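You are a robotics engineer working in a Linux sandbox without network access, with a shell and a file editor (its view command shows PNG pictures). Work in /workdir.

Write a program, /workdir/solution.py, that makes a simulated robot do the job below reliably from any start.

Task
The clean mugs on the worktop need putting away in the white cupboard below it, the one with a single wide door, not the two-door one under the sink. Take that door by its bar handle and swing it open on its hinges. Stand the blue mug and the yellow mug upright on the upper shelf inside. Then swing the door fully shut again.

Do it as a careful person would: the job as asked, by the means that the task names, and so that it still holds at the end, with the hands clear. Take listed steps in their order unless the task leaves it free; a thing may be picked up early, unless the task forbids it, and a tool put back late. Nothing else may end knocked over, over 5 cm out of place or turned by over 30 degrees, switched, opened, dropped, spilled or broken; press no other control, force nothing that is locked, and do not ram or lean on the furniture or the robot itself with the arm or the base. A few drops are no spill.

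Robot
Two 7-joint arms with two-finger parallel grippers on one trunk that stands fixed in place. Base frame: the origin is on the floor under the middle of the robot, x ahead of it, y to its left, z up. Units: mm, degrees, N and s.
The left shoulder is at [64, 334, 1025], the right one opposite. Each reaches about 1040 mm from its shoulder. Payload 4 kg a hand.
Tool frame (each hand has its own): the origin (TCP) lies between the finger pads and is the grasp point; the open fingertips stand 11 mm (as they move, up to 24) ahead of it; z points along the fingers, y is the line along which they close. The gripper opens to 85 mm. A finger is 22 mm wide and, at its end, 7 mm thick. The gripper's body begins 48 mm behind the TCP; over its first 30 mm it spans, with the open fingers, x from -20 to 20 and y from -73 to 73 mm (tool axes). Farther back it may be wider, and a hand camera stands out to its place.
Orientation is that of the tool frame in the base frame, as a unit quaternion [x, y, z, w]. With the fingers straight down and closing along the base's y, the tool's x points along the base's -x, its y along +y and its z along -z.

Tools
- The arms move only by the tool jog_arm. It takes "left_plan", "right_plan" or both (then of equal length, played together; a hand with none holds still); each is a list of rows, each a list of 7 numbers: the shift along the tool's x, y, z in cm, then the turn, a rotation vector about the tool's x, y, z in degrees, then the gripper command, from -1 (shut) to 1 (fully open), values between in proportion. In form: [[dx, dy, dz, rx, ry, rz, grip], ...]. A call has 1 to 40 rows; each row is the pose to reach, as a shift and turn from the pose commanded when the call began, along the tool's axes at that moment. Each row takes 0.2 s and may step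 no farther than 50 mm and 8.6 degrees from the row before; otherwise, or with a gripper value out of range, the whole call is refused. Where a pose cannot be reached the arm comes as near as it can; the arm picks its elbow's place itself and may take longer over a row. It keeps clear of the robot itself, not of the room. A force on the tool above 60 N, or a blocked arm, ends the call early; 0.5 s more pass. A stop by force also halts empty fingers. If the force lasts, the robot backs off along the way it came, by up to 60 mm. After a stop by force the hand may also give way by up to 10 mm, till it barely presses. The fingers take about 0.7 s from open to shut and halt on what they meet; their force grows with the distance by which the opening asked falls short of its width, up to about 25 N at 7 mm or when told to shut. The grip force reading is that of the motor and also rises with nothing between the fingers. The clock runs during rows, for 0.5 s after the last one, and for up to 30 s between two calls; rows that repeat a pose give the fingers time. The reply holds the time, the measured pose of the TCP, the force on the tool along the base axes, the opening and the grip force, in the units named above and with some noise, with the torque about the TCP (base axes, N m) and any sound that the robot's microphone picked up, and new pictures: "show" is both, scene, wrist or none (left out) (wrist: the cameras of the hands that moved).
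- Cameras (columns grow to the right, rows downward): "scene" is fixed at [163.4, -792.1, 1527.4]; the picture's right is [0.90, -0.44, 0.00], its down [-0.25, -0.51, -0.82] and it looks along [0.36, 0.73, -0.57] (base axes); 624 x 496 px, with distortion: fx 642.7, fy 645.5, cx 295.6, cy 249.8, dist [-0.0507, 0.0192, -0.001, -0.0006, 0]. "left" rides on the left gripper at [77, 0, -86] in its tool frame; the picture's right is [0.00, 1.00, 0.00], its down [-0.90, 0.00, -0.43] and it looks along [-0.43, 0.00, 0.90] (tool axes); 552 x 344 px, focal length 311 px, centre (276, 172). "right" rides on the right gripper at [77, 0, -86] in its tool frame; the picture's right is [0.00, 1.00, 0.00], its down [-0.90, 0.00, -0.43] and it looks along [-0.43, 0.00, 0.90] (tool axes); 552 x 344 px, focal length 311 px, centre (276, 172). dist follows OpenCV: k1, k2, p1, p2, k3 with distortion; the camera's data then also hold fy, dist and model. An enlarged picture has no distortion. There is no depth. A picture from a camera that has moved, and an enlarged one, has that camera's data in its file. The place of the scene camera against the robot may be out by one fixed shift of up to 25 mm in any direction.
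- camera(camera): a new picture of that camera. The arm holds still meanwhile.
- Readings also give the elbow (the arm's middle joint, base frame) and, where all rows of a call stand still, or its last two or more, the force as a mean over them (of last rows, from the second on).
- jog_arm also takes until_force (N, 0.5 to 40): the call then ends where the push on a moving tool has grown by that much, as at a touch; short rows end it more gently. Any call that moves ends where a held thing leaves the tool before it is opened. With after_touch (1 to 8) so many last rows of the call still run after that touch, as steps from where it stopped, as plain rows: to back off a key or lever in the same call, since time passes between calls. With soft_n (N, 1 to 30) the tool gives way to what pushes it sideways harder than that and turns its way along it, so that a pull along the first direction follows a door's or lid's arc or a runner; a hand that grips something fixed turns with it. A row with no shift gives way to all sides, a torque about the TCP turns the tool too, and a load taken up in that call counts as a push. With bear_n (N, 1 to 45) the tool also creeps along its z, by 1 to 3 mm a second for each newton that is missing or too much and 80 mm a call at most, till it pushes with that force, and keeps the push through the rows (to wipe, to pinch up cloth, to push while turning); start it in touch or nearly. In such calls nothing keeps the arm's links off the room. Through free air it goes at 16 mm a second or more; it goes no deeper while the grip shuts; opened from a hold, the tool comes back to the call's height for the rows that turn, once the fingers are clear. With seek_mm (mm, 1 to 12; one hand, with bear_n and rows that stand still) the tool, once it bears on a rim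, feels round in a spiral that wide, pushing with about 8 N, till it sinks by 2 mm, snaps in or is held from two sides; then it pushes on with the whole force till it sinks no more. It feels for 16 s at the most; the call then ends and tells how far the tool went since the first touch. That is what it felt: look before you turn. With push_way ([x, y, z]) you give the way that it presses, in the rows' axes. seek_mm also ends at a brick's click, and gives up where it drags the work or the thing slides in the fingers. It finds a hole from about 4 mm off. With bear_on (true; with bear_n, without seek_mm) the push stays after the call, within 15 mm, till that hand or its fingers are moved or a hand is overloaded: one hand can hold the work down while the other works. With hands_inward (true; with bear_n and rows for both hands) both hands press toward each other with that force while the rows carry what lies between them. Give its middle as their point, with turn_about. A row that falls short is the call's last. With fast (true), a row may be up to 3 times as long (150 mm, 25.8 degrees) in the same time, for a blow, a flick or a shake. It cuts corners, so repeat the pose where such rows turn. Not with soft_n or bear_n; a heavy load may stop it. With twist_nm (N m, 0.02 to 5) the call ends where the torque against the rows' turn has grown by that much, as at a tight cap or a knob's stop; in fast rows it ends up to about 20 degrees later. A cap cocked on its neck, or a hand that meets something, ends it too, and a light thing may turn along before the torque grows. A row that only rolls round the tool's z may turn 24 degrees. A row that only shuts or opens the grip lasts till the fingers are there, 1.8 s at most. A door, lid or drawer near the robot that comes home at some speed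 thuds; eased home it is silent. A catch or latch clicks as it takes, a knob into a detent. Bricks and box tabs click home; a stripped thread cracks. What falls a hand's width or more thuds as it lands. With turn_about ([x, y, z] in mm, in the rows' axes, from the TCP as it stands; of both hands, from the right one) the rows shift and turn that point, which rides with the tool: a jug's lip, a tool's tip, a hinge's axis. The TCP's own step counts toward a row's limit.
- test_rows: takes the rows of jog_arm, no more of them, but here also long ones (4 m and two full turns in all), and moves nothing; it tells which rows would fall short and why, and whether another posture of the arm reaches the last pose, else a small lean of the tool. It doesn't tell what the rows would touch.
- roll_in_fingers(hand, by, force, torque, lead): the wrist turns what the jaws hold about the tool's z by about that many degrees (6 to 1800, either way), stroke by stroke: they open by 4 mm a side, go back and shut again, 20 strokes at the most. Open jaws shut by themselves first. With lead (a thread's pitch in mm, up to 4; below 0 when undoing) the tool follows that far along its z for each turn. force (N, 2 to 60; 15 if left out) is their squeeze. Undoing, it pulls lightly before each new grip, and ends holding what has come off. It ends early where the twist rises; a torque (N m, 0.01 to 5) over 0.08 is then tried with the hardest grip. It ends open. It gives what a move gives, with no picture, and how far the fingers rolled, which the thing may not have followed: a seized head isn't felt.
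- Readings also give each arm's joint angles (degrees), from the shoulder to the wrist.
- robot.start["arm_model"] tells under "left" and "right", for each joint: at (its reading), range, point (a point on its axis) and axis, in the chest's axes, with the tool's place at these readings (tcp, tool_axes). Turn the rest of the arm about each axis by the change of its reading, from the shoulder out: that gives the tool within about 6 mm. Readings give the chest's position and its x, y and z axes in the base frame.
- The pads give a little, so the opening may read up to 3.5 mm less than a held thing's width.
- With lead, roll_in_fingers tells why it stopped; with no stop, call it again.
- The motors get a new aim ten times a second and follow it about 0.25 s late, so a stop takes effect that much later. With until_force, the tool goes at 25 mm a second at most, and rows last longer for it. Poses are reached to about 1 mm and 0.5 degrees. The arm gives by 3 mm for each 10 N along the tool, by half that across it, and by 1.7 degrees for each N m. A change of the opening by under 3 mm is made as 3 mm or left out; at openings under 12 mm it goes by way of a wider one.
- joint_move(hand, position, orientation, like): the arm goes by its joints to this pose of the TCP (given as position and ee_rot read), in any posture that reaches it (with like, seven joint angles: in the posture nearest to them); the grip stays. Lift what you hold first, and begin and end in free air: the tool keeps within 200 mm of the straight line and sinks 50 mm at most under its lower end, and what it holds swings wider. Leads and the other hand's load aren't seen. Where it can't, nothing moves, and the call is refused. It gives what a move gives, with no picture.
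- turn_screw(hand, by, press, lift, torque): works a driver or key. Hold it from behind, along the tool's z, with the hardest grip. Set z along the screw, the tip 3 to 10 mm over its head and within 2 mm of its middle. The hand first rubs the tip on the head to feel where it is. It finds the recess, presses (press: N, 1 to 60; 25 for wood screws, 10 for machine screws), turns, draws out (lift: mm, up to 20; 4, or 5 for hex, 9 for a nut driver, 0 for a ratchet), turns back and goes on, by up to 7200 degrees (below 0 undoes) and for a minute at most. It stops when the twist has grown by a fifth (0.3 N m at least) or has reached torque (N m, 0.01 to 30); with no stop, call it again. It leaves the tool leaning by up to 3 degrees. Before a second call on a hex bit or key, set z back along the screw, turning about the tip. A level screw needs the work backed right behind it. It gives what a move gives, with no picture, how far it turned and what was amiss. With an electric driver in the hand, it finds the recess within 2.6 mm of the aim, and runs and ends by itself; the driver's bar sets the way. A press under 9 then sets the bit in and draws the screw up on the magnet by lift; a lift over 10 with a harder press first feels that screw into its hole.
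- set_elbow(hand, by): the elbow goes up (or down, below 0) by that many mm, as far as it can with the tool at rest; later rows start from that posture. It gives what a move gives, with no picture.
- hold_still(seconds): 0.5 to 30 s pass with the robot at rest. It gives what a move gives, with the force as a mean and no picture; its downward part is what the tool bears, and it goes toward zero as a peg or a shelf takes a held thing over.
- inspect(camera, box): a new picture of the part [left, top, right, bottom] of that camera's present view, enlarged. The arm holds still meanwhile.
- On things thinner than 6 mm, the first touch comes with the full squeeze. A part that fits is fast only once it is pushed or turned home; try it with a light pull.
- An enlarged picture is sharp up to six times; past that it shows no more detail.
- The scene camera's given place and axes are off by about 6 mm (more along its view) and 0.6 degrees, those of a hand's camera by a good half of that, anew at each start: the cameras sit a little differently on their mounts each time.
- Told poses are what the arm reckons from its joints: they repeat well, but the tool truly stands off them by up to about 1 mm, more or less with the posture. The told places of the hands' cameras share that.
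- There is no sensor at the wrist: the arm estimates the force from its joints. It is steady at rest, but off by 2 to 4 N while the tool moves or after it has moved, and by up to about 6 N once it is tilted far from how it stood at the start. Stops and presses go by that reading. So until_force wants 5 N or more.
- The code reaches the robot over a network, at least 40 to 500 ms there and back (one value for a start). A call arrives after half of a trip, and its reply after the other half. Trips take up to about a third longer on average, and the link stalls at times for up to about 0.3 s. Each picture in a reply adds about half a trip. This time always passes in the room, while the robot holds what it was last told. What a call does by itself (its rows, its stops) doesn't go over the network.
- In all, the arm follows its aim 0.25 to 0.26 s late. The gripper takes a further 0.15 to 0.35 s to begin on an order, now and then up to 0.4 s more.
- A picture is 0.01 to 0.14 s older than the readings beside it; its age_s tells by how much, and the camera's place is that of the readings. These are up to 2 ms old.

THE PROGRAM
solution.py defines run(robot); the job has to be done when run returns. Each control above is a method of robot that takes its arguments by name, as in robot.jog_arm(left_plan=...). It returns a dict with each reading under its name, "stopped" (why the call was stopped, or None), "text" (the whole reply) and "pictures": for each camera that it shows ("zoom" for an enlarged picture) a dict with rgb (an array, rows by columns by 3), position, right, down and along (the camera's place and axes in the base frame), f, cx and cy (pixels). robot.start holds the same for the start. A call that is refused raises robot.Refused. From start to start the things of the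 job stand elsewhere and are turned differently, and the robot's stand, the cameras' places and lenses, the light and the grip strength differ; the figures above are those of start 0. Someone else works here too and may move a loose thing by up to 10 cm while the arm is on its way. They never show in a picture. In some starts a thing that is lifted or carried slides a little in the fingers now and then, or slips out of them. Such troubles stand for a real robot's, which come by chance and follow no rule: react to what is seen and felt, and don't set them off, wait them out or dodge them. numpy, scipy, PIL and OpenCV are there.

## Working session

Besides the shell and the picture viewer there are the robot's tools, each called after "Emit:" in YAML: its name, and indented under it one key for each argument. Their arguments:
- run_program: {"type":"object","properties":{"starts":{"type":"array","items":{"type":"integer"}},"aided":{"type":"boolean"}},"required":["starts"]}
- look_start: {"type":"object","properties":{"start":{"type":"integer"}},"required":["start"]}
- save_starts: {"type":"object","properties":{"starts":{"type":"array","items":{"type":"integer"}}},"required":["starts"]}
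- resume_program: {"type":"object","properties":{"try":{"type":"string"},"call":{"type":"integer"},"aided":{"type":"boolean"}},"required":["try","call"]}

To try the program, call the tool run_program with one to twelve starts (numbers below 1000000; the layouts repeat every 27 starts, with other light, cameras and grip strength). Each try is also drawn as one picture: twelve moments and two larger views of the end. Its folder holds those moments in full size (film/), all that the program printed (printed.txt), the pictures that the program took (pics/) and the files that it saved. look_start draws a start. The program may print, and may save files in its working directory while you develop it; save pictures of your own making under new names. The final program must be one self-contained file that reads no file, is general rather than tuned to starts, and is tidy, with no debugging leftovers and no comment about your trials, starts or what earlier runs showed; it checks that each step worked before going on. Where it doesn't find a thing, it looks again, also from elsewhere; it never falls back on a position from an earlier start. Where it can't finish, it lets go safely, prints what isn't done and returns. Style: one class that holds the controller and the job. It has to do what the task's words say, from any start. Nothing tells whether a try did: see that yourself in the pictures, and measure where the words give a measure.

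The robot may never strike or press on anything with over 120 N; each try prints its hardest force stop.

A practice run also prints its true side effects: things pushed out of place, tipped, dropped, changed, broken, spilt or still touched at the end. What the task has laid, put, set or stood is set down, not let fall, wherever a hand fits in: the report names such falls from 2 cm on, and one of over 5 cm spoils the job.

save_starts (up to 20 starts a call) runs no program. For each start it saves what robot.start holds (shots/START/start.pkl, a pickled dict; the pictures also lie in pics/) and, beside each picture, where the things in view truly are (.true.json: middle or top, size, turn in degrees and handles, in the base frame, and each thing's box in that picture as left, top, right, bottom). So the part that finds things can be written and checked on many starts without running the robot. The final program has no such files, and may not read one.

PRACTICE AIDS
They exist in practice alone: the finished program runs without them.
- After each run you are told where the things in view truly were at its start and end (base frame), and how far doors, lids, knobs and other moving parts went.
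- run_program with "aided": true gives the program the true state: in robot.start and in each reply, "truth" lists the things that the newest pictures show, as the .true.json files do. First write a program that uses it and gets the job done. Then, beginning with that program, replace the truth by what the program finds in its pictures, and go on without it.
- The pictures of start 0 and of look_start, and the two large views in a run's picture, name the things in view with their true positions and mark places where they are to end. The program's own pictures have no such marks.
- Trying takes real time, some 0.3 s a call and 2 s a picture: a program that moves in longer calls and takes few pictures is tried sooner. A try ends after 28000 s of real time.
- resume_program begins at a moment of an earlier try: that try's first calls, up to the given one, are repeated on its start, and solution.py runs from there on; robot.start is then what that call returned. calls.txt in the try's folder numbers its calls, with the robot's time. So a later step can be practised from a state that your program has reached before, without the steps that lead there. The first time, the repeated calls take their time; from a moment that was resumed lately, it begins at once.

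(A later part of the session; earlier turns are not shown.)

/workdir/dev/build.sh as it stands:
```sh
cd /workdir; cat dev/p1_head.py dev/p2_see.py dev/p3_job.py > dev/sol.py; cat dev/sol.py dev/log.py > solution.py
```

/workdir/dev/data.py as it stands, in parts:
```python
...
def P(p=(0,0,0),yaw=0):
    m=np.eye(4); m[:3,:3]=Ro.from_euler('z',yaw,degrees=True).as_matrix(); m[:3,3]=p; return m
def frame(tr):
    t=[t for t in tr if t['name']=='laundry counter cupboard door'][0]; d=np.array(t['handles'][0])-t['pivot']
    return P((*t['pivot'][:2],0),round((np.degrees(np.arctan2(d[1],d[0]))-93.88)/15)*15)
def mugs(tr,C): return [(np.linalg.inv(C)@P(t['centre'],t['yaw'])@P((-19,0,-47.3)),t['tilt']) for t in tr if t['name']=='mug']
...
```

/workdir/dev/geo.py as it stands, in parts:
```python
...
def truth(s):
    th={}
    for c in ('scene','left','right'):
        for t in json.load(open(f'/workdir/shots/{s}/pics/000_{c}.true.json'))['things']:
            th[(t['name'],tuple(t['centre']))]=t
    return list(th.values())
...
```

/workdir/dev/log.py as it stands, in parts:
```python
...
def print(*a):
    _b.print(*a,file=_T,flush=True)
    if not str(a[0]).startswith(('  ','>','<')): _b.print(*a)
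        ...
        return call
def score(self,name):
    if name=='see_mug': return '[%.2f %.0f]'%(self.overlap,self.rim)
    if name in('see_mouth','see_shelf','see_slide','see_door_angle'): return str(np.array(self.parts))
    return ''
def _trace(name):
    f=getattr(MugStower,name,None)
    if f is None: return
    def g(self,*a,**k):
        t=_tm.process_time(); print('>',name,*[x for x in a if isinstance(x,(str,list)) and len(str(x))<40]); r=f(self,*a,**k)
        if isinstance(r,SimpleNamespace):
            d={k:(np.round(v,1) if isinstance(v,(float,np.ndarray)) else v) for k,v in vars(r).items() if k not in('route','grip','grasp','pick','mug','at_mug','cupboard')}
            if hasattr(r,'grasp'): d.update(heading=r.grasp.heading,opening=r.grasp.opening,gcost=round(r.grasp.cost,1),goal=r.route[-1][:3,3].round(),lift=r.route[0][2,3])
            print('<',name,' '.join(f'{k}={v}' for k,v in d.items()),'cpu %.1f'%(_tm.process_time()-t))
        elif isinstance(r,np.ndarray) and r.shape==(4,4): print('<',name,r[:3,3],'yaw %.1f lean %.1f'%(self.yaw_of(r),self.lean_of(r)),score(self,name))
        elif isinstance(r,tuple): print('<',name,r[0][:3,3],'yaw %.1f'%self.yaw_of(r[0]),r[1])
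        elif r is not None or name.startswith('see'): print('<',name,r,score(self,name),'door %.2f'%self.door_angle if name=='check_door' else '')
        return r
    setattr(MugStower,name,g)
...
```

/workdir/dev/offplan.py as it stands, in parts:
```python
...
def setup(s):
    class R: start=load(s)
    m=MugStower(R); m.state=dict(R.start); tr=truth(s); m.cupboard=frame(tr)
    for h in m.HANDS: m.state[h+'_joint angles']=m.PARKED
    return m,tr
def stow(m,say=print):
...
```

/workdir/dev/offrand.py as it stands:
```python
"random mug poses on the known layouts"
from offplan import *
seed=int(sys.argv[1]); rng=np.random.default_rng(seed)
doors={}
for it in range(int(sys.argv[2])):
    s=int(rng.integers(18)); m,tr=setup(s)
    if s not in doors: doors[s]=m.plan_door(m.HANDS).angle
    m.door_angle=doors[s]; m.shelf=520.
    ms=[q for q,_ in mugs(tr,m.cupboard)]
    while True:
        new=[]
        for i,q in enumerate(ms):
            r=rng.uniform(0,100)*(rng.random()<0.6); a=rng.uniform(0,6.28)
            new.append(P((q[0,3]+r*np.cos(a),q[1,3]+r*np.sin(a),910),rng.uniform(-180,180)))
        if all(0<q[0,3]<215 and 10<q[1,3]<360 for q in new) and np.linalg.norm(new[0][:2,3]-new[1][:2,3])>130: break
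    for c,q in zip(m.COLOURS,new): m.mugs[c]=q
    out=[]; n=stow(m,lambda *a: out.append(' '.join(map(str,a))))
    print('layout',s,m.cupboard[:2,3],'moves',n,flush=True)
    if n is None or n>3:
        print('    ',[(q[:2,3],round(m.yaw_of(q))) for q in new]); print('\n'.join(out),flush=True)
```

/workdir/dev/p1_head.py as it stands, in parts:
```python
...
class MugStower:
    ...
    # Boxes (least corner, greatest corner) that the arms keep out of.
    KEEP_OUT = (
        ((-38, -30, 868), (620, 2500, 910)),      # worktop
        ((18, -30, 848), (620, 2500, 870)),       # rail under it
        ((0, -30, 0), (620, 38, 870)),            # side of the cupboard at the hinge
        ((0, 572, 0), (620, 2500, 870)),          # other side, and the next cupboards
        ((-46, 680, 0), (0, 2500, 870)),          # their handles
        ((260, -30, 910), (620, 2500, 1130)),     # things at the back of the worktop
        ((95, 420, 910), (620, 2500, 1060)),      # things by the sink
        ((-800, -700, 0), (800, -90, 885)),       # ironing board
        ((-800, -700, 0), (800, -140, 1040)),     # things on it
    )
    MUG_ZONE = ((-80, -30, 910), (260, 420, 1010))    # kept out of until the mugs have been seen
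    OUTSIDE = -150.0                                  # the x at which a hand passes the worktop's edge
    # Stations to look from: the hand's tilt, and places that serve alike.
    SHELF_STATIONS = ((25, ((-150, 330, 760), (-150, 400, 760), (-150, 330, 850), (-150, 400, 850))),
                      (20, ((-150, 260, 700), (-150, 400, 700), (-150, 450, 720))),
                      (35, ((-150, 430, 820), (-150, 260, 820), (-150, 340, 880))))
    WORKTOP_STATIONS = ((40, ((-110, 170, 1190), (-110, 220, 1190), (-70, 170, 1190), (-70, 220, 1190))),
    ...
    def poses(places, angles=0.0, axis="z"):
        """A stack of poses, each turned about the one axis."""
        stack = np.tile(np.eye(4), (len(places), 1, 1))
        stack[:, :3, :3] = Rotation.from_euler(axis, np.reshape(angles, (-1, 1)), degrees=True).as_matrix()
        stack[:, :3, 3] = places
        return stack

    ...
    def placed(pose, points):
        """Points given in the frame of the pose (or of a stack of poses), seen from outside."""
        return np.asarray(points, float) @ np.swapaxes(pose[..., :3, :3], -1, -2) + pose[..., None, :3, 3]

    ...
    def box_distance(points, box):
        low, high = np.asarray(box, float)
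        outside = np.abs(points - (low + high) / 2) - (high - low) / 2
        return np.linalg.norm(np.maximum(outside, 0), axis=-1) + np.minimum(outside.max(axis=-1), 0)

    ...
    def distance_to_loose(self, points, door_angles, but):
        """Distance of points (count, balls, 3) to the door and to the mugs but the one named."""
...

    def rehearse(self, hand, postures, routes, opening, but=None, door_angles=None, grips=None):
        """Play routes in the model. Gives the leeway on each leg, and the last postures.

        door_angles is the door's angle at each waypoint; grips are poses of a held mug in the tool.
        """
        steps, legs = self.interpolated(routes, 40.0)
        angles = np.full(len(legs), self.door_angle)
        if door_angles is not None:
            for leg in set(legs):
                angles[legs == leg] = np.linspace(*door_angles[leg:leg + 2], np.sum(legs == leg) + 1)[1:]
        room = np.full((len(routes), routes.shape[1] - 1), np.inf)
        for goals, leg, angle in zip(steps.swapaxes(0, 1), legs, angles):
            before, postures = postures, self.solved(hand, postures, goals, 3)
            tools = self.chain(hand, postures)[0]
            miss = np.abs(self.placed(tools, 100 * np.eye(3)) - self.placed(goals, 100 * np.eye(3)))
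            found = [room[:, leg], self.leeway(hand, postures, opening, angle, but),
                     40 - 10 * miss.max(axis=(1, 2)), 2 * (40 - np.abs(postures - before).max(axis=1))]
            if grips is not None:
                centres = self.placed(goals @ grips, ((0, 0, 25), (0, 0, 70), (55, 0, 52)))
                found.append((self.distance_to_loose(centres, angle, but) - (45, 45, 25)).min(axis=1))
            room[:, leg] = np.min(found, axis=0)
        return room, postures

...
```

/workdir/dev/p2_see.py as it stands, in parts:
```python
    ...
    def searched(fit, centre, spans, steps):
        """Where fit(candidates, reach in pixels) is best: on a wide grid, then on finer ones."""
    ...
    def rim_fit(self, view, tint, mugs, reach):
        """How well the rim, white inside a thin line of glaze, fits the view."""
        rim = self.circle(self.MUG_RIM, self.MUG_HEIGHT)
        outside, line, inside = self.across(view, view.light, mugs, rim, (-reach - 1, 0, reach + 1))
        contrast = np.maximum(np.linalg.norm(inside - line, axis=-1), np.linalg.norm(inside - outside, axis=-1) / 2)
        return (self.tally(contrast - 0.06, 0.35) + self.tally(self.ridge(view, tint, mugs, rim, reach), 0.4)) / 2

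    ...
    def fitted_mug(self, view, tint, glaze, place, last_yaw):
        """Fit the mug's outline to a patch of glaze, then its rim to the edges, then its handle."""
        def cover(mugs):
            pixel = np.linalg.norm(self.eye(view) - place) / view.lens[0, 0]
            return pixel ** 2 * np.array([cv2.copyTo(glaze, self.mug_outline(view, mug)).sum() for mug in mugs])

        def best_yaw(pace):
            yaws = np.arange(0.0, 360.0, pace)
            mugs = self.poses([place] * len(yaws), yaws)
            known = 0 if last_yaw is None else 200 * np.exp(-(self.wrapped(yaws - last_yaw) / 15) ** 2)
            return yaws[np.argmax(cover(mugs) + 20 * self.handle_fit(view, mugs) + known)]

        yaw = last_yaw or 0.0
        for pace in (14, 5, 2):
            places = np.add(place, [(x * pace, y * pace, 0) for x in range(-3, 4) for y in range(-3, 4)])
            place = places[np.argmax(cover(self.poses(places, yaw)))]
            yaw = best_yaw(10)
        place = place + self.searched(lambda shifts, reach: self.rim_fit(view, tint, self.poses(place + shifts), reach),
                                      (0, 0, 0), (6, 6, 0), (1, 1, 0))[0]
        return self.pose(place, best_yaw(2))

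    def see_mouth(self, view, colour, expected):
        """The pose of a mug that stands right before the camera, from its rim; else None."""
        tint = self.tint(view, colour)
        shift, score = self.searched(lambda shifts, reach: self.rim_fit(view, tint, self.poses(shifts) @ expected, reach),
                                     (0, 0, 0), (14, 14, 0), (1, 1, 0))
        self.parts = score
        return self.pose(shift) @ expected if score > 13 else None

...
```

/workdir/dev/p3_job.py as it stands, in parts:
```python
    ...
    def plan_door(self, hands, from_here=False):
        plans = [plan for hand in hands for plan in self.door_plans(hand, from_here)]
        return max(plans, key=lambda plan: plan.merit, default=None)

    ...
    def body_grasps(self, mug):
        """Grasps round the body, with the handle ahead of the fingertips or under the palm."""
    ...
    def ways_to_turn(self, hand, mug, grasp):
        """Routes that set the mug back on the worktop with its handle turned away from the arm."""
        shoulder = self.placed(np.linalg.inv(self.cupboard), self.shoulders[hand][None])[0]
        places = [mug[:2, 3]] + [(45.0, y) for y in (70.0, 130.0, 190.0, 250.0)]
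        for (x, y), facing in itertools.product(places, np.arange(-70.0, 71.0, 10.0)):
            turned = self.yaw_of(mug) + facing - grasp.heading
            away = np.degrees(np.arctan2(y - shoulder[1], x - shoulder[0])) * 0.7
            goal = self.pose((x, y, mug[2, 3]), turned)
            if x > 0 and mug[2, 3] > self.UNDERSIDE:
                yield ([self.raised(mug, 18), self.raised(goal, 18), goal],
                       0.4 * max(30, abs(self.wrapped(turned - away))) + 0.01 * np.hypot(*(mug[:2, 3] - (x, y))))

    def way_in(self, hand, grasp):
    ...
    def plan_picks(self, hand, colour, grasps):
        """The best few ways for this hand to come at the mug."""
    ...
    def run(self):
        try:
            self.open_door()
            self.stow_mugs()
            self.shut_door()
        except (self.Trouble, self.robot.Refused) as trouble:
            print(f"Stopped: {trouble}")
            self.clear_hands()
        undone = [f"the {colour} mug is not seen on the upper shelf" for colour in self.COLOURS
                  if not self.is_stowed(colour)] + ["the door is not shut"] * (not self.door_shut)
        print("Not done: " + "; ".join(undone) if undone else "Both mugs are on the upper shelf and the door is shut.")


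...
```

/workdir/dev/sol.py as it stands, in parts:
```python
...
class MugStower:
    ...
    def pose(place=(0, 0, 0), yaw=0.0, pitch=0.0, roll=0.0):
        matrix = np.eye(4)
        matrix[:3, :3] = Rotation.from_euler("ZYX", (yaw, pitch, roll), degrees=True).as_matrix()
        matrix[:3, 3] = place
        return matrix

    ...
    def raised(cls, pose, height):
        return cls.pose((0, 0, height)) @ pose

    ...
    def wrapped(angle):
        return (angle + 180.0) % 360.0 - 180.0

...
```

```bash
cd /workdir/dev; cat > t20.py <<'E'
from offplan import *
m,tr=setup(13); m.door_angle=82.; m.shelf=520.
m.mugs={'blue':P((19,79,910),-9),'yellow':P((164,26,910),153)}
for c in m.COLOURS:
    cen=m.placed(m.mugs[c][None],((0,0,25),(0,0,70),(55,0,52)))
    print(c,m.distance_to_loose(cen,82.,c)-(45,45,25),[len(m.plan_picks(h,c,m.body_grasps(m.mugs[c]))) for h in m.HANDS])
stow(m)
E
python t20.py
python - <<'E'
s=open('p1_head.py').read()
def rep(a,b):
    global s
    assert s.count(a)==1,(a,s.count(a))
    s=s.replace(a,b)
rep('''    def rehearse(self, hand''','''    def room_round_mug(self, mugs, door_angle, colour):
        """Room left round the mug of this colour at each of a stack of poses."""
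        centres = self.placed(mugs, ((0, 0, 25), (0, 0, 70), (55, 0, 52)))
        return (self.distance_to_loose(centres, door_angle, colour) - (45, 45, 25)).min(axis=1)

    def rehearse(self, hand''')
rep('''                centres = self.placed(goals @ grips, ((0, 0, 25), (0, 0, 70), (55, 0, 52)))
                found.append((self.distance_to_loose(centres, angle, but) - (45, 45, 25)).min(axis=1))
''','''                at_first, now = (self.room_round_mug(tool @ grips, angle, but) for tool in (routes[:, 0], goals))
                found.append(np.where(now > at_first - 1, np.maximum(now, 12), now))    # it may begin close by
''')
open('p1_head.py','w').write(s)
E
sh build.sh; cd /workdir/dev; python t20.py
```

```text
blue [[32. 32. -1.]] [12, 12]
yellow [[33. 33. -2.]] [12, 0]
   FAIL
blue [[32. 32. -1.]] [12, 12]
yellow [[33. 33. -2.]] [12, 0]
     blue [19. 79.] yaw -9 left open 85.0 head 0.0 gcost 0 room 12 lift 940.0 to [125. 170. 520.] -19 20.5s
     yellow [164.  26.] yaw 153 left open 85.0 head -30.0 gcost 8 room 21 lift 932.0 to [125. 395. 520.] -167 1.3s
```

```bash
cd /workdir/dev; python - <<'E'
import re
s=open('p2_see.py').read()
s,n=re.subn(r"        self\.(parts|overlap) = .*\n","",s); print(n)
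open('p2_see.py','w').write(s)
l=open('log.py').read()
a=l.index('def score'); b=l.index('def _trace')
l=l[:a]+"def score(self,name): return ''\n"+l[b:]
open('log.py','w').write(l)
E
sh build.sh; awk 'length>118{print FILENAME": "FNR": "length}' p1_head.py p2_see.py p3_job.py; python -m pyflakes sol.py 2>&1 | head; cat sum.sh
```

```text
5
p2_see.py: 274: 120
p2_see.py: 281: 122
p3_job.py: 556: 119
python3.13: No module named pyflakes
for d in /workdir/runs/$1*; do echo "== ${d##*/}"; grep -E '^< (see_slide|pick_up|still_suits|next_plan|check_door|see_shelf|see_cupboard|set_down|grip_bar F)|^> (put_back|feel_way|find_mugs)|left the tool|heard|leant|blocked|limit|REFUSED|^[A-Z]' $d/trace.txt | sed -E 's/^< see_slide (-?[0-9]+|None).*/g\1/; s/^< next_plan hand=(.)[a-z]* colour=(.).*room=([0-9]+).*heading=([-0-9]+).*opening=([0-9]+).*gcost=([0-9]+).*goal=\[ *([0-9]+). +([0-9]+). +([0-9]+).*/PLAN \1 \2 room\3 h\4 o\5 c\6 to\7,\8,\9/; s/^< pick_up (.).*/pick\1/; s/^< still_suits (.).*/suit\1/; s/^< set_down (.).*/set\1/; s/^ +([0-9]+) j[a-z]+ .*\] (.{0,60}).*/[\1 \2]/; s/^< see_cupboard.* ([0-9]+)\..*/cup\1/; s/^< check_door (.).*door (.*)/door\1 \2/; s/^< see_shelf ([0-9]+|None).* ([0-9]+)\..*/shelf\1(\2)/; s/^[<>] //; s/Both mugs.*/DONE/; s/find_mugs.*/find/' | tr '\n' ' ' | sed 's/PLAN/\n  PLAN/g'; echo; done
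```

Emit:
run_program:
  starts: [16,1,3,14,7,10]
  aided: true

```text
start 16: the program ran to its end; ended at 277 s after 109 calls; force stops 0; side effects: none; picture: runs/011_start16/film.png
truly, at the start (base frame, mm): laundry counter cupboard door middle [777.0, -60.0, 510.0], turned to 0.0 degrees (shut 0.0, open 94.0); mug middle [784.0, -139.0, 957.0], turned -150.0 degrees; mug middle [874.0, -331.0, 957.0], turned 15.0 degrees
truly, at the end (base frame, mm): laundry counter cupboard door middle [777.0, -60.0, 510.0], turned to 0.0 degrees (shut 0.0, open 94.0); iron heat dial middle [290.0, -665.0, 958.0], turned to 0.0 degrees (shut 0.0, open 270.0); iron middle [290.0, -650.0, 955.0], turned -90.0 degrees
truly, parts that move: laundry counter cupboard door turns from 0 (shut) to 94 (open) degrees: 0 at the start, 0 to 79.2 on the way, 0 at the end; ultrasonic cleaner start key slides from 0 (shut) to 2 (open) mm: -0 at the start, -0 to -0 on the way, -0 at the end; right laundry counter sink cupboard door turns from 0 (shut) to 94 (open) degrees: 0 at the start, 0 to 0 on the way, 0 at the end; kettle switch turns from 0 (shut) to 14 (open) degrees: 0 at the start, 0 to 0 on the way, 0 at the end; kettle lid turns from 0 (shut) to 82 (open) degrees: -0 at the start, -0 to -0 on the way, -0 at the end; iron heat dial turns from 0 (shut) to 270 (open) degrees: 0 at the start, 0 to 0 on the way, 0 at the end
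Both mugs are on the upper shelf and the door is shut.

start 1: the program ran to its end; ended at 337 s after 138 calls; force stops 0; side effects: none; picture: runs/011_start1/film.png
truly, at the start (base frame, mm): laundry counter cupboard door middle [662.0, 295.0, 510.0], turned to 0.0 degrees (shut 0.0, open 94.0); mug middle [762.0, 305.0, 957.0], turned -158.0 degrees; mug middle [969.0, 215.0, 957.0], turned -139.0 degrees; measuring jug middle [592.0, 579.0, 982.0], turned -45.0 degrees; brooch middle [670.0, 444.0, 916.0], turned -135.0 degrees; thimble middle [727.0, 388.0, 921.0], turned -135.0 degrees
truly, at the end (base frame, mm): laundry counter cupboard door middle [662.0, 295.0, 510.0], turned to -0.0 degrees (shut 0.0, open 94.0); mug middle [822.0, 279.0, 567.0], turned -145.0 degrees; laundry counter cupboard top shelf top [866.0, 498.0, 520.0], turned -45.0 degrees; mug middle [674.0, 430.0, 567.0], turned -99.0 degrees; measuring jug middle [592.0, 579.0, 982.0], turned -45.0 degrees
truly, parts that move: laundry counter cupboard door turns from 0 (shut) to 94 (open) degrees: 0 at the start, 0 to 82.8 on the way, -0 at the end; ultrasonic cleaner start key slides from 0 (shut) to 2 (open) mm: -0 at the start, -0 to -0 on the way, -0 at the end; right laundry counter sink cupboard door turns from 0 (shut) to 94 (open) degrees: 0 at the start, 0 to 0 on the way, 0 at the end; kettle switch turns from 0 (shut) to 14 (open) degrees: 0 at the start, 0 to 0 on the way, 0 at the end; kettle lid turns from 0 (shut) to 82 (open) degrees: -0 at the start, -0 to -0 on the way, -0 at the end
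Both mugs are on the upper shelf and the door is shut.

start 3: the program ran to its end; ended at 265 s after 109 calls; force stops 0; side effects: none; picture: runs/011_start3/film.png
truly, at the start (base frame, mm): laundry counter cupboard door middle [662.0, 224.0, 510.0], turned to 0.0 degrees (shut 0.0, open 94.0); mug middle [846.0, 275.0, 957.0], turned -27.0 degrees; mug middle [960.0, 141.0, 957.0], turned -153.0 degrees; measuring jug middle [592.0, 508.0, 982.0], turned -45.0 degrees; brooch middle [670.0, 373.0, 916.0], turned -135.0 degrees
truly, at the end (base frame, mm): laundry counter cupboard door middle [662.0, 224.0, 510.0], turned to 0.0 degrees (shut 0.0, open 94.0); mug middle [853.0, 217.0, 567.0], turned 5.0 degrees; laundry counter cupboard top shelf top [866.0, 428.0, 520.0], turned -45.0 degrees; mug middle [674.0, 358.0, 567.0], turned -103.0 degrees; measuring jug middle [592.0, 508.0, 982.0], turned -45.0 degrees
truly, parts that move: laundry counter cupboard door turns from 0 (shut) to 94 (open) degrees: 0 at the start, 0 to 83 on the way, 0 at the end; ultrasonic cleaner start key slides from 0 (shut) to 2 (open) mm: -0 at the start, -0 to -0 on the way, -0 at the end; right laundry counter sink cupboard door turns from 0 (shut) to 94 (open) degrees: 0 at the start, 0 to 0 on the way, 0 at the end; kettle lid turns from 0 (shut) to 82 (open) degrees: -0 at the start, -0 to -0 on the way, -0 at the end; kettle switch turns from 0 (shut) to 14 (open) degrees: 0 at the start, 0 to 0 on the way, 0 at the end
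Both mugs are on the upper shelf and the door is shut.

start 14: the program ran to its end; ended at 297 s after 107 calls; force stops 0; side effects: none; picture: runs/011_start14/film.png
truly, at the start (base frame, mm): laundry counter cupboard door middle [727.0, -60.0, 510.0], turned to 0.0 degrees (shut 0.0, open 94.0); mug middle [888.0, -124.0, 957.0], turned 28.0 degrees; mug middle [735.0, -135.0, 957.0], turned 126.0 degrees
truly, at the end (base frame, mm): laundry counter cupboard door middle [727.0, -60.0, 510.0], turned to 0.0 degrees (shut 0.0, open 94.0); iron heat dial middle [240.0, -665.0, 958.0], turned to 0.0 degrees (shut 0.0, open 270.0); iron middle [240.0, -650.0, 955.0], turned -90.0 degrees
truly, parts that move: laundry counter cupboard door turns from 0 (shut) to 94 (open) degrees: 0 at the start, 0 to 64.1 on the way, 0 at the end; iron heat dial turns from 0 (shut) to 270 (open) degrees: 0 at the start, 0 to 0 on the way, 0 at the end; ultrasonic cleaner start key slides from 0 (shut) to 2 (open) mm: -0 at the start, -0 to -0 on the way, -0 at the end; right laundry counter sink cupboard door turns from 0 (shut) to 94 (open) degrees: 0 at the start, 0 to 0 on the way, 0 at the end; kettle switch turns from 0 (shut) to 14 (open) degrees: 0 at the start, 0 to 0 on the way, 0 at the end; kettle lid turns from 0 (shut) to 82 (open) degrees: -0 at the start, -0 to -0 on the way, -0 at the end
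Both mugs are on the upper shelf and the door is shut.

start 7: the program ran to its end; ended at 337 s after 120 calls; force stops 0; side effects: none; picture: runs/011_start7/film.png
truly, at the start (base frame, mm): laundry counter cupboard door middle [662.0, 295.0, 510.0], turned to 0.0 degrees (shut 0.0, open 94.0); mug middle [872.0, 101.0, 957.0], turned 47.0 degrees; mug middle [962.0, 217.0, 957.0], turned -143.0 degrees; brooch middle [670.0, 444.0, 916.0], turned -135.0 degrees; measuring jug middle [592.0, 579.0, 982.0], turned -45.0 degrees; thimble middle [727.0, 388.0, 921.0], turned -135.0 degrees
truly, at the end (base frame, mm): laundry counter cupboard door middle [662.0, 295.0, 510.0], turned to 0.0 degrees (shut 0.0, open 94.0); mug middle [852.0, 299.0, 567.0], turned 39.0 degrees; laundry counter cupboard top shelf top [866.0, 498.0, 520.0], turned -45.0 degrees; mug middle [674.0, 431.0, 567.0], turned -103.0 degrees; measuring jug middle [592.0, 579.0, 982.0], turned -45.0 degrees
truly, parts that move: laundry counter cupboard door turns from 0 (shut) to 94 (open) degrees: 0 at the start, 0 to 82.5 on the way, 0 at the end; ultrasonic cleaner start key slides from 0 (shut) to 2 (open) mm: -0 at the start, -0 to -0 on the way, -0 at the end; right laundry counter sink cupboard door turns from 0 (shut) to 94 (open) degrees: 0 at the start, 0 to 0 on the way, 0 at the end; kettle switch turns from 0 (shut) to 14 (open) degrees: 0 at the start, 0 to 0 on the way, 0 at the end; kettle lid turns from 0 (shut) to 82 (open) degrees: -0 at the start, -0 to -0 on the way, -0 at the end
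Both mugs are on the upper shelf and the door is shut.

start 10: the program ran to its end; ended at 291 s after 109 calls; force stops 0; side effects: none; picture: runs/011_start10/film.png
truly, at the start (base frame, mm): laundry counter cupboard door middle [777.0, -10.0, 510.0], turned to 0.0 degrees (shut 0.0, open 94.0); mug middle [850.0, -85.0, 957.0], turned 90.0 degrees; mug middle [874.0, -223.0, 957.0], turned 140.0 degrees
truly, at the end (base frame, mm): laundry counter cupboard door middle [777.0, -10.0, 510.0], turned to -0.0 degrees (shut 0.0, open 94.0); iron heat dial middle [290.0, -615.0, 958.0], turned to 0.0 degrees (shut 0.0, open 270.0); iron middle [290.0, -600.0, 955.0], turned -90.0 degrees
truly, parts that move: laundry counter cupboard door turns from 0 (shut) to 94 (open) degrees: 0 at the start, 0 to 81 on the way, -0 at the end; ultrasonic cleaner start key slides from 0 (shut) to 2 (open) mm: -0 at the start, -0 to -0 on the way, -0 at the end; right laundry counter sink cupboard door turns from 0 (shut) to 94 (open) degrees: 0 at the start, 0 to 0 on the way, 0 at the end; kettle switch turns from 0 (shut) to 14 (open) degrees: 0 at the start, 0 to 0 on the way, 0 at the end; kettle lid turns from 0 (shut) to 82 (open) degrees: -0 at the start, -0 to -0 on the way, -0 at the end; iron heat dial turns from 0 (shut) to 270 (open) degrees: 0 at the start, 0 to 0 on the way, 0 at the end
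Both mugs are on the upper shelf and the door is shut.
```

```bash
cd /workdir; sh dev/sum.sh 011 | sed -E 's/< see_shelf ([0-9]+)[.0-9]*/shelf\1/g'; grep -nE "brooch|thimble" -r shots/*/pics/*scene*.true.json -l | head -20
```

```text
== 011_start1
cup109 doorT 82.69 see_shelf 515.0   find 
  PLAN l b room23 h-25 o85 c8 to125,170,515 suitT pickT g1 g7 g13 put_back g12 setT 
  PLAN l b room23 h-20 o85 c8 to125,170,515 suitT pickT g0 g0 g0 g1 g2 g0 g1 setT 
  PLAN l y room36 h-25 o85 c21 to45,250,910 suitF pickF 
  PLAN l y room19 h-20 o85 c14 to125,395,515 suitT pickT g1 g0 g0 g0 g3 g5 g4 setT doorT 82.72 [128 heard: click] doorT 0.00 DONE 
== 011_start10
cup210 doorT 80.83 see_shelf 525.25   find 
  PLAN r y room12 h-40 o85 c8 to125,245,525 suitT pickT g0 g0 g0 g-0 g0 g0 g0 setT 
  PLAN r b room10 h60 o85 c0 to125,395,525 suitT pickT g-0 g0 g-0 g-0 g-0 g-0 g-0 setT doorT 80.89 [100 heard: click] doorT 0.00 DONE 
== 011_start14
cup203 doorT 64.09 see_shelf 522.25   find 
  PLAN r y room30 h75 o85 c3 to125,395,522 suitT pickT g-0 g0 g-0 g-0 g6 g11 g13 setT 
  PLAN r b room27 h5 o85 c0 to125,170,522 suitT pickT g-0 g0 g-0 g-0 g-0 g9 g9 setT doorT 64.11 [98 heard: click] doorT 0.00 DONE 
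== 011_start16
cup194 doorT 79.36 see_shelf 519.0   find 
  PLAN r y room20 h0 o85 c0 to125,245,519 suitT pickT g-0 g0 g-0 g1 g1 g1 g1 setT 
  PLAN r b room21 h30 o85 c8 to125,395,519 suitT pickT g-0 g-0 g-0 g-0 g6 g7 g6 setT doorT 79.30 [100 heard: click] doorT 0.00 DONE 
== 011_start3
cup163 doorT 83.06 see_shelf 519.0   find 
  PLAN l b room39 h-35 o85 c0 to125,170,519 suitT pickT g-0 g-0 g1 g1 g1 g1 g0 setT 
  PLAN l y room19 h-40 o85 c13 to125,395,519 suitT pickT g7 g0 g0 g0 g1 g1 g0 setT doorT 83.25 [100 heard: click] doorT 0.08 DONE 
== 011_start7
cup139 doorT 82.62 see_shelf 518.0   find 
  PLAN l b room22 h-10 o85 c0 to125,170,518 suitT pickF find 
  PLAN l b room12 h0 o85 c0 to125,170,518 suitT pickT g2 g0 g1 g1 g1 g0 g1 setT 
  PLAN l y room21 h-30 o85 c13 to125,395,518 suitT pickT g7 g0 g1 g0 g0 g2 g0 setT doorT 82.86 [111 heard: click] doorT 0.00 DONE 
shots/1/pics/000_scene.true.json
shots/13/pics/000_scene.true.json
shots/17/pics/000_scene.true.json
shots/3/pics/000_scene.true.json
shots/7/pics/000_scene.true.json
```

```bash
cd /workdir/dev; python - <<'E'
from data import *
seen={}
for s in range(18):
    tr=truth(s); C=frame(tr)
    for t in tr:
        c=t.get('centre') or t.get('top')
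        if c is None or t['name']=='mug': continue
        q=(np.linalg.inv(C)@np.r_[c,1])[:3]
        if q[2]>900 and -60<q[0]<330 and -40<q[1]<700: seen.setdefault(t['name'],[]).append((s,q.round(),t.get('size')))
for k,v in seen.items():
    a=np.array([x[1] for x in v]); print(k,len(v),a.min(0),a.max(0),v[0][2])
E
```

```text
measuring jug 8 [159. 547. 982.] [161. 549. 982.] [173.0, 120.0, 145.0]
brooch 5 [120. 398. 916.] [120. 398. 916.] [40.0, 40.0, 12.0]
thimble 4 [120. 317. 921.] [120. 318. 921.] [19.0, 19.0, 22.0]
```

```bash
cd /workdir/dev; python - <<'E'
def edit(f,pairs):
    s=open(f).read()
    for a,b in pairs:
        assert s.count(a)==1,(a,s.count(a))
        s=s.replace(a,b)
    open(f,'w').write(s)
edit('p1_head.py',[('''        ((95, 420, 910), (620, 2500, 1060)),      # things by the sink
''','''        ((95, 420, 910), (620, 2500, 1060)),      # things by the sink
        ((108, 305, 910), (620, 2500, 933)),      # small things beside them
'''),
('''        return (self.distance_to_loose(centres, door_angle, colour) - (45, 45, 25)).min(axis=1)
''','''        found = [self.box_distance(centres, box) for box in self.KEEP_OUT if box[0][2] == self.WORKTOP]
        found.append(self.distance_to_loose(centres, door_angle, colour))
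        return (np.min(found, axis=0) - (45, 45, 25)).min(axis=1)
''')])
edit('p2_see.py',[('''        place = place + self.searched(lambda shifts, reach: self.rim_fit(view, tint, self.poses(place + shifts), reach),
                                      (0, 0, 0), (6, 6, 0), (1, 1, 0))[0]
''','''        place, _ = self.searched(lambda places, reach: self.rim_fit(view, tint, self.poses(places), reach),
                                 place, (6, 6, 0), (1, 1, 0))
'''),
('''        shift, score = self.searched(lambda shifts, reach: self.rim_fit(view, tint, self.poses(shifts) @ expected, reach),
                                     (0, 0, 0), (14, 14, 0), (1, 1, 0))
''','''        shift, score = self.searched(
            lambda shifts, reach: self.rim_fit(view, tint, self.poses(shifts) @ expected, reach),
            (0, 0, 0), (14, 14, 0), (1, 1, 0))
''')])
edit('p3_job.py',[('''        print("Not done: " + "; ".join(undone) if undone else "Both mugs are on the upper shelf and the door is shut.")
''','''        if undone:
            print("Not done: " + "; ".join(undone))
        else:
            print("Both mugs are on the upper shelf and the door is shut.")
''')])
E
sh build.sh; cd /workdir/dev; (python offplan.py 0 1 2 3 4 5 6 7 8 > /tmp/o1.txt & python offplan.py 9 10 11 12 13 14 15 16 17 > /tmp/o2.txt; wait); cat /tmp/o1.txt /tmp/o2.txt | cut -c1-125
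```

```text
0 [ 768. -358.] door left 79/79 0 -15 80 (0, 40) merit 86 6.7s
     blue [ 11. 292.] yaw -61 left open 85.0 head -30.0 gcost 0 room 40 lift 940.0 to [125. 395. 520.] -41 3.4s
     yellow [17. 43.] yaw 101 right open 85.0 head -65.0 gcost 11 room 21 lift 932.0 to [125. 170. 520.] 156 1.9s
1 [867.  78.] door right 82/82 0 0 70 (0, -40) merit 93 7.3s
     blue [104. 227.] yaw 157 left open 85.0 head -20.0 gcost 8 room 21 lift 932.0 to [125. 170. 520.] 167 1.5s
     yellow [188.  23.] yaw 176 left open 85.0 head -25.0 gcost 22 room 27 lift 928.0 to [ 45. 250. 910.] -129 3.1s
     yellow [ 45. 250.] yaw -129 left open 85.0 head 30.0 gcost 13 room 21 lift 932.0 to [125. 320. 520.] -149 1.5s
2 [ 718. -308.] door left 64/64 15 0 80 (0, -40) merit 74 5.4s
     blue [ 42. 190.] yaw -161 left open 85.0 head 15.0 gcost 8 room 21 lift 932.0 to [125. 395. 520.] 174 2.2s
     yellow [179. 180.] yaw -99 left open 85.0 head -50.0 gcost 4 room 25 lift 940.0 to [125. 170. 520.] -79 1.9s
3 [867.   7.] door right 82/82 0 0 70 (-30, -40) merit 95 7.6s
     blue [169. 222.] yaw -72 left open 85.0 head -45.0 gcost 0 room 28 lift 940.0 to [125. 170. 520.] -37 6.3s
     yellow [179.  23.] yaw 162 left open 85.0 head -35.0 gcost 20 room 36 lift 928.0 to [ 45. 250. 910.] -143 8.5s
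     yellow [ 45. 250.] yaw -143 left open 85.0 head 20.0 gcost 12 room 21 lift 932.0 to [125. 395. 520.] -153 5.6s
4 [867. -64.] door right 82/82 0 0 80 (-30, -40) merit 93 7.8s
     yellow [34. 62.] yaw -11 left open 85.0 head -20.0 gcost 0 room 39 lift 940.0 to [125. 170. 520.] -1 6.0s
     blue [143. 226.] yaw -158 right open 85.0 head 10.0 gcost 10 room 21 lift 932.0 to [125. 395. 520.] -178 3.5s
5 [ 768. -408.] door left 76/79 0 -15 80 (0, -40) merit 83 6.7s
     yellow [51. 37.] yaw -4 right open 85.0 head 30.0 gcost 0 room 20 lift 940.0 to [125. 170. 520.] -44 3.9s
     blue [ 40. 185.] yaw -85 left open 85.0 head -55.0 gcost 0 room 40 lift 940.0 to [125. 395. 520.] -40 1.9s
6 [ 768. -408.] door left 76/79 0 -15 80 (0, -40) merit 83 6.9s
     yellow [79. 36.] yaw 2 right open 85.0 head 0.0 gcost 0 room 33 lift 940.0 to [125. 170. 520.] -8 3.4s
     blue [ 22. 313.] yaw -177 left open 85.0 head 0.0 gcost 8 room 21 lift 932.0 to [125. 470. 520.] -167 1.5s
7 [867.  78.] door right 82/82 0 0 70 (0, -40) merit 92 7.2s
     blue [ 1. 12.] yaw 2 left open 85.0 head -10.0 gcost 0 room 29 lift 940.0 to [125. 170. 520.] 2 6.9s
     yellow [184.  28.] yaw 172 left open 85.0 head -30.0 gcost 13 room 10 lift 932.0 to [125. 320. 520.] -148 5.5s
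8 [ 768. -458.] door left 69/79 15 -15 80 (30, -40) merit 78 7.0s
     blue [ 13. 276.] yaw -50 left open 85.0 head -20.0 gcost 0 room 31 lift 940.0 to [125. 395. 520.] -60 4.2s
     yellow [114.  92.] yaw -142 right open 85.0 head 35.0 gcost 8 room 21 lift 932.0 to [125. 245. 520.] 173 1.7s
9 [ 768. -358.] door left 79/79 0 -15 80 (0, 40) merit 87 6.6s
     blue [ 28. 283.] yaw 116 right open 85.0 head 75.0 gcost 2 room 26 lift 940.0 to [125. 170. 520.] 31 4.5s
     yellow [175.  60.] yaw -140 right open 85.0 head 35.0 gcost 8 room 21 lift 932.0 to [125. 395. 520.] -165 1.7s
10 [ 768. -308.] door left 79/79 0 0 80 (0, 40) merit 86 6.4s
     yellow [121.  73.] yaw 140 right open 85.0 head -40.0 gcost 8 room 14 lift 932.0 to [125. 245. 520.] -170 1.8s
     blue [ 82. 204.] yaw 90 right open 85.0 head 60.0 gcost 0 room 35 lift 928.0 to [ 82. 204. 910.] -10 11.5s
     blue [ 82. 204.] yaw -10 left open 85.0 head 0.0 gcost 0 room 34 lift 940.0 to [125. 395. 520.] -0 2.1s
11 [867. -64.] door right 82/82 0 0 80 (-30, -40) merit 93 7.7s
     blue [ 80. 173.] yaw -25 left open 85.0 head 0.0 gcost 0 room 27 lift 940.0 to [125. 170. 520.] -35 3.5s
     yellow [47. 33.] yaw -164 right open 85.0 head 10.0 gcost 9 room 21 lift 932.0 to [125. 395. 520.] 176 1.7s
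12 [ 768. -358.] door left 79/79 0 -15 80 (0, 40) merit 87 6.7s
     blue [ 93. 179.] yaw 104 right open 85.0 head 55.0 gcost 4 room 22 lift 940.0 to [125. 170. 520.] 39 3.1s
     yellow [175.  60.] yaw -140 right open 85.0 head 35.0 gcost 8 room 21 lift 932.0 to [125. 395. 520.] -165 1.5s
13 [867.  78.] door right 82/82 0 0 70 (0, -40) merit 93 7.6s
     blue [27. 17.] yaw -180 left open 85.0 head -15.0 gcost 11 room 21 lift 932.0 to [125. 170. 520.] -175 6.6s
     yellow [151.   8.] yaw 94 left open 85.0 head -75.0 gcost 10 room 21 lift 932.0 to [125. 320. 520.] 179 2.1s
14 [ 718. -358.] door left 64/64 0 0 80 (0, 40) merit 75 5.4s
     yellow [ 28. 208.] yaw 126 right open 85.0 head 75.0 gcost 5 room 32 lift 940.0 to [125. 395. 520.] 61 3.8s
     blue [153. 225.] yaw 28 right open 85.0 head 0.0 gcost 0 room 33 lift 940.0 to [125. 170. 520.] -2 6.8s
15 [ 867. -134.] door right 82/82 0 0 80 (-30, -40) merit 93 7.8s
     blue [143. 236.] yaw -147 right open 85.0 head 25.0 gcost 9 room 19 lift 932.0 to [125. 170. 520.] 178 2.0s
     yellow [174.  60.] yaw -140 left open 36.0 head -60.0 gcost 6 room 24 lift 928.0 to [ 45. 250. 910.] -70 5.1s
     yellow [ 45. 250.] yaw -70 left open 85.0 head -40.0 gcost 0 room 28 lift 940.0 to [125. 395. 520.] -20 1.4s
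16 [ 768. -358.] door left 79/79 0 -15 80 (0, 40) merit 87 6.8s
     yellow [88. 22.] yaw 15 right open 85.0 head 0.0 gcost 0 room 23 lift 940.0 to [125. 170. 520.] 5 5.1s
     blue [ 32. 228.] yaw -150 right open 85.0 head 30.0 gcost 8 room 21 lift 932.0 to [125. 395. 520.] -170 3.5s
17 [867. -63.] door right 82/82 0 0 80 (-30, -40) merit 93 7.7s
     blue [ 95. 211.] yaw 15 left open 85.0 head 0.0 gcost 0 room 40 lift 940.0 to [125. 170. 520.] 5 5.7s
     yellow [45. 30.] yaw 1 right open 85.0 head 0.0 gcost 0 room 32 lift 940.0 to [125. 395. 520.] -9 3.6s
```

```bash
cd /workdir/dev; (timeout 540 python offrand.py 3 30 > /tmp/o1.txt & timeout 540 python offrand.py 4 30 > /tmp/o2.txt; wait); cat /tmp/o1.txt /tmp/o2.txt | grep -v 'moves [23]$'; cat /tmp/o1.txt /tmp/o2.txt | grep -o 'moves.*' | sort | uniq -c
```

```text
layout 7 [867.  78.] moves None
     [(array([ 1., 12.]), -138), (array([184.,  28.]), 167)]
     yellow [184.  28.] yaw 167 left open 85.0 head -35.0 gcost 13 room 21 lift 932.0 to [125. 395. 520.] -148 3.2s
     blue [ 1. 12.] yaw -138 right open 85.0 head 20.0 gcost 22 room 22 lift 928.0 to [  1.  12. 910.] -138 2.3s
     blue [ 1. 12.] yaw -138 right open 85.0 head 20.0 gcost 22 room 22 lift 928.0 to [  1.  12. 910.] -138 2.2s
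     blue [ 1. 12.] yaw -138 right open 85.0 head 20.0 gcost 22 room 22 lift 928.0 to [  1.  12. 910.] -138 2.1s
     blue [ 1. 12.] yaw -138 right open 85.0 head 20.0 gcost 22 room 22 lift 928.0 to [  1.  12. 910.] -138 2.4s
layout 13 [867.  78.] moves 4
     [(array([ 8., 25.]), -156), (array([145.,  60.]), -139)]
     blue [ 8. 25.] yaw -156 left open 85.0 head -20.0 gcost 27 room 23 lift 928.0 to [ 45. 250. 910.] -116 12.0s
     blue [ 45. 250.] yaw -116 left open 85.0 head -75.0 gcost 2 room 20 lift 940.0 to [125. 170. 520.] -51 2.2s
     yellow [145.  60.] yaw -139 left open 36.0 head -40.0 gcost 0 room 39 lift 928.0 to [ 45. 250. 910.] -69 3.3s
     yellow [ 45. 250.] yaw -69 left open 85.0 head -35.0 gcost 0 room 34 lift 940.0 to [125. 320. 520.] -24 1.6s
     49 moves 2
      9 moves 3
      1 moves 4
      1 moves None
```

```bash
cd /workdir/dev; python - <<'E'
def edit(f,pairs):
    s=open(f).read()
    for a,b in pairs:
        assert s.count(a)==1,(a,s.count(a))
        s=s.replace(a,b)
    open(f,'w').write(s)
edit('p3_job.py',[('''            goal = self.pose((x, y, mug[2, 3]), turned)
            if x > 0 and mug[2, 3] > self.UNDERSIDE:
                yield ([self.raised(mug, 18), self.raised(goal, 18), goal],
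                       0.4 * max(30, abs(self.wrapped(turned - away))) + 0.01 * np.hypot(*(mug[:2, 3] - (x, y))))
''','''            goal, shift = self.pose((x, y, mug[2, 3]), turned), np.hypot(*(mug[:2, 3] - (x, y)))
            if x > 0 and mug[2, 3] > self.UNDERSIDE and (shift > 80 or abs(facing - grasp.heading) >= 20):
                yield ([self.raised(mug, 18), self.raised(goal, 18), goal],
                       0.4 * max(30, abs(self.wrapped(turned - away))) + 0.01 * shift)
''')])
E
sh build.sh; cd /workdir/dev; cat > t21.py <<'E'
from offplan import *
m,tr=setup(7); m.door_angle=82.; m.shelf=520.
m.mugs={'blue':P((1,12,910),-138),'yellow':P((184,28,910),167)}
stow(m)
E
python t21.py
cat > offcorner.py <<'E'
"hard corners: the mug near the hinge side, every handle direction"
from offplan import *
for s in map(int,sys.argv[1:]):
    m,tr=setup(s); m.door_angle=m.plan_door(m.HANDS).angle; m.shelf=520.
    for xy in ((1,12),(185,20)):
        res=[]
        for yaw in (-165,-140,-115,-90,100,125,150):
            m.mugs={'blue':P((*xy,910),yaw),'yellow':P((125,395,520),0)}
            out=[]; n=stow(m,lambda *a: out.append(' '.join(map(str,a)))); res.append(n)
            if n is None: print('\n'.join(out))
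        print(s,xy,res,flush=True)
E
(timeout 520 python offcorner.py 7 15 3 > /tmp/o1.txt & timeout 520 python offcorner.py 8 2 10 > /tmp/o2.txt; wait); cat /tmp/o1.txt /tmp/o2.txt | cut -c1-130
```

```text
     yellow [184.  28.] yaw 167 left open 85.0 head -35.0 gcost 13 room 21 lift 932.0 to [125. 395. 520.] -148 3.1s
     blue [ 1. 12.] yaw -138 right open 85.0 head 20.0 gcost 22 room 29 lift 928.0 to [ 45. 190. 910.] -128 2.1s
     blue [ 45. 190.] yaw -128 left open 85.0 head -75.0 gcost 6 room 32 lift 940.0 to [125. 245. 520.] -43 1.6s
7 (1, 12) [2, 3, 1, 1, 1, 1, 1]
7 (185, 20) [2, 2, 1, 1, 1, 1, 1]
15 (1, 12) [1, 1, 1, 1, 1, 1, 1]
   FAIL
   FAIL
15 (185, 20) [None, None, 1, 1, 2, 2, 2]
3 (1, 12) [2, 2, 1, 1, 1, 1, 1]
3 (185, 20) [2, 2, 1, 1, 1, 1, 1]
8 (1, 12) [1, 1, 1, 1, 1, 1, 1]
8 (185, 20) [1, 1, 2, 1, 2, 1, 1]
2 (1, 12) [1, 1, 1, 1, 1, 1, 1]
2 (185, 20) [1, 1, 1, 1, 2, 1, 1]
10 (1, 12) [1, 1, 1, 1, 1, 1, 1]
10 (185, 20) [1, 1, 2, 1, 2, 2, 1]
```

```bash
cd /workdir; cp dev/sol.py solution.py; python -c "import ast;ast.parse(open('solution.py').read())"; grep -nE "truth|open\(|pickle|debug|trial" solution.py; wc -l solution.py
```

```text
1254 solution.py
```

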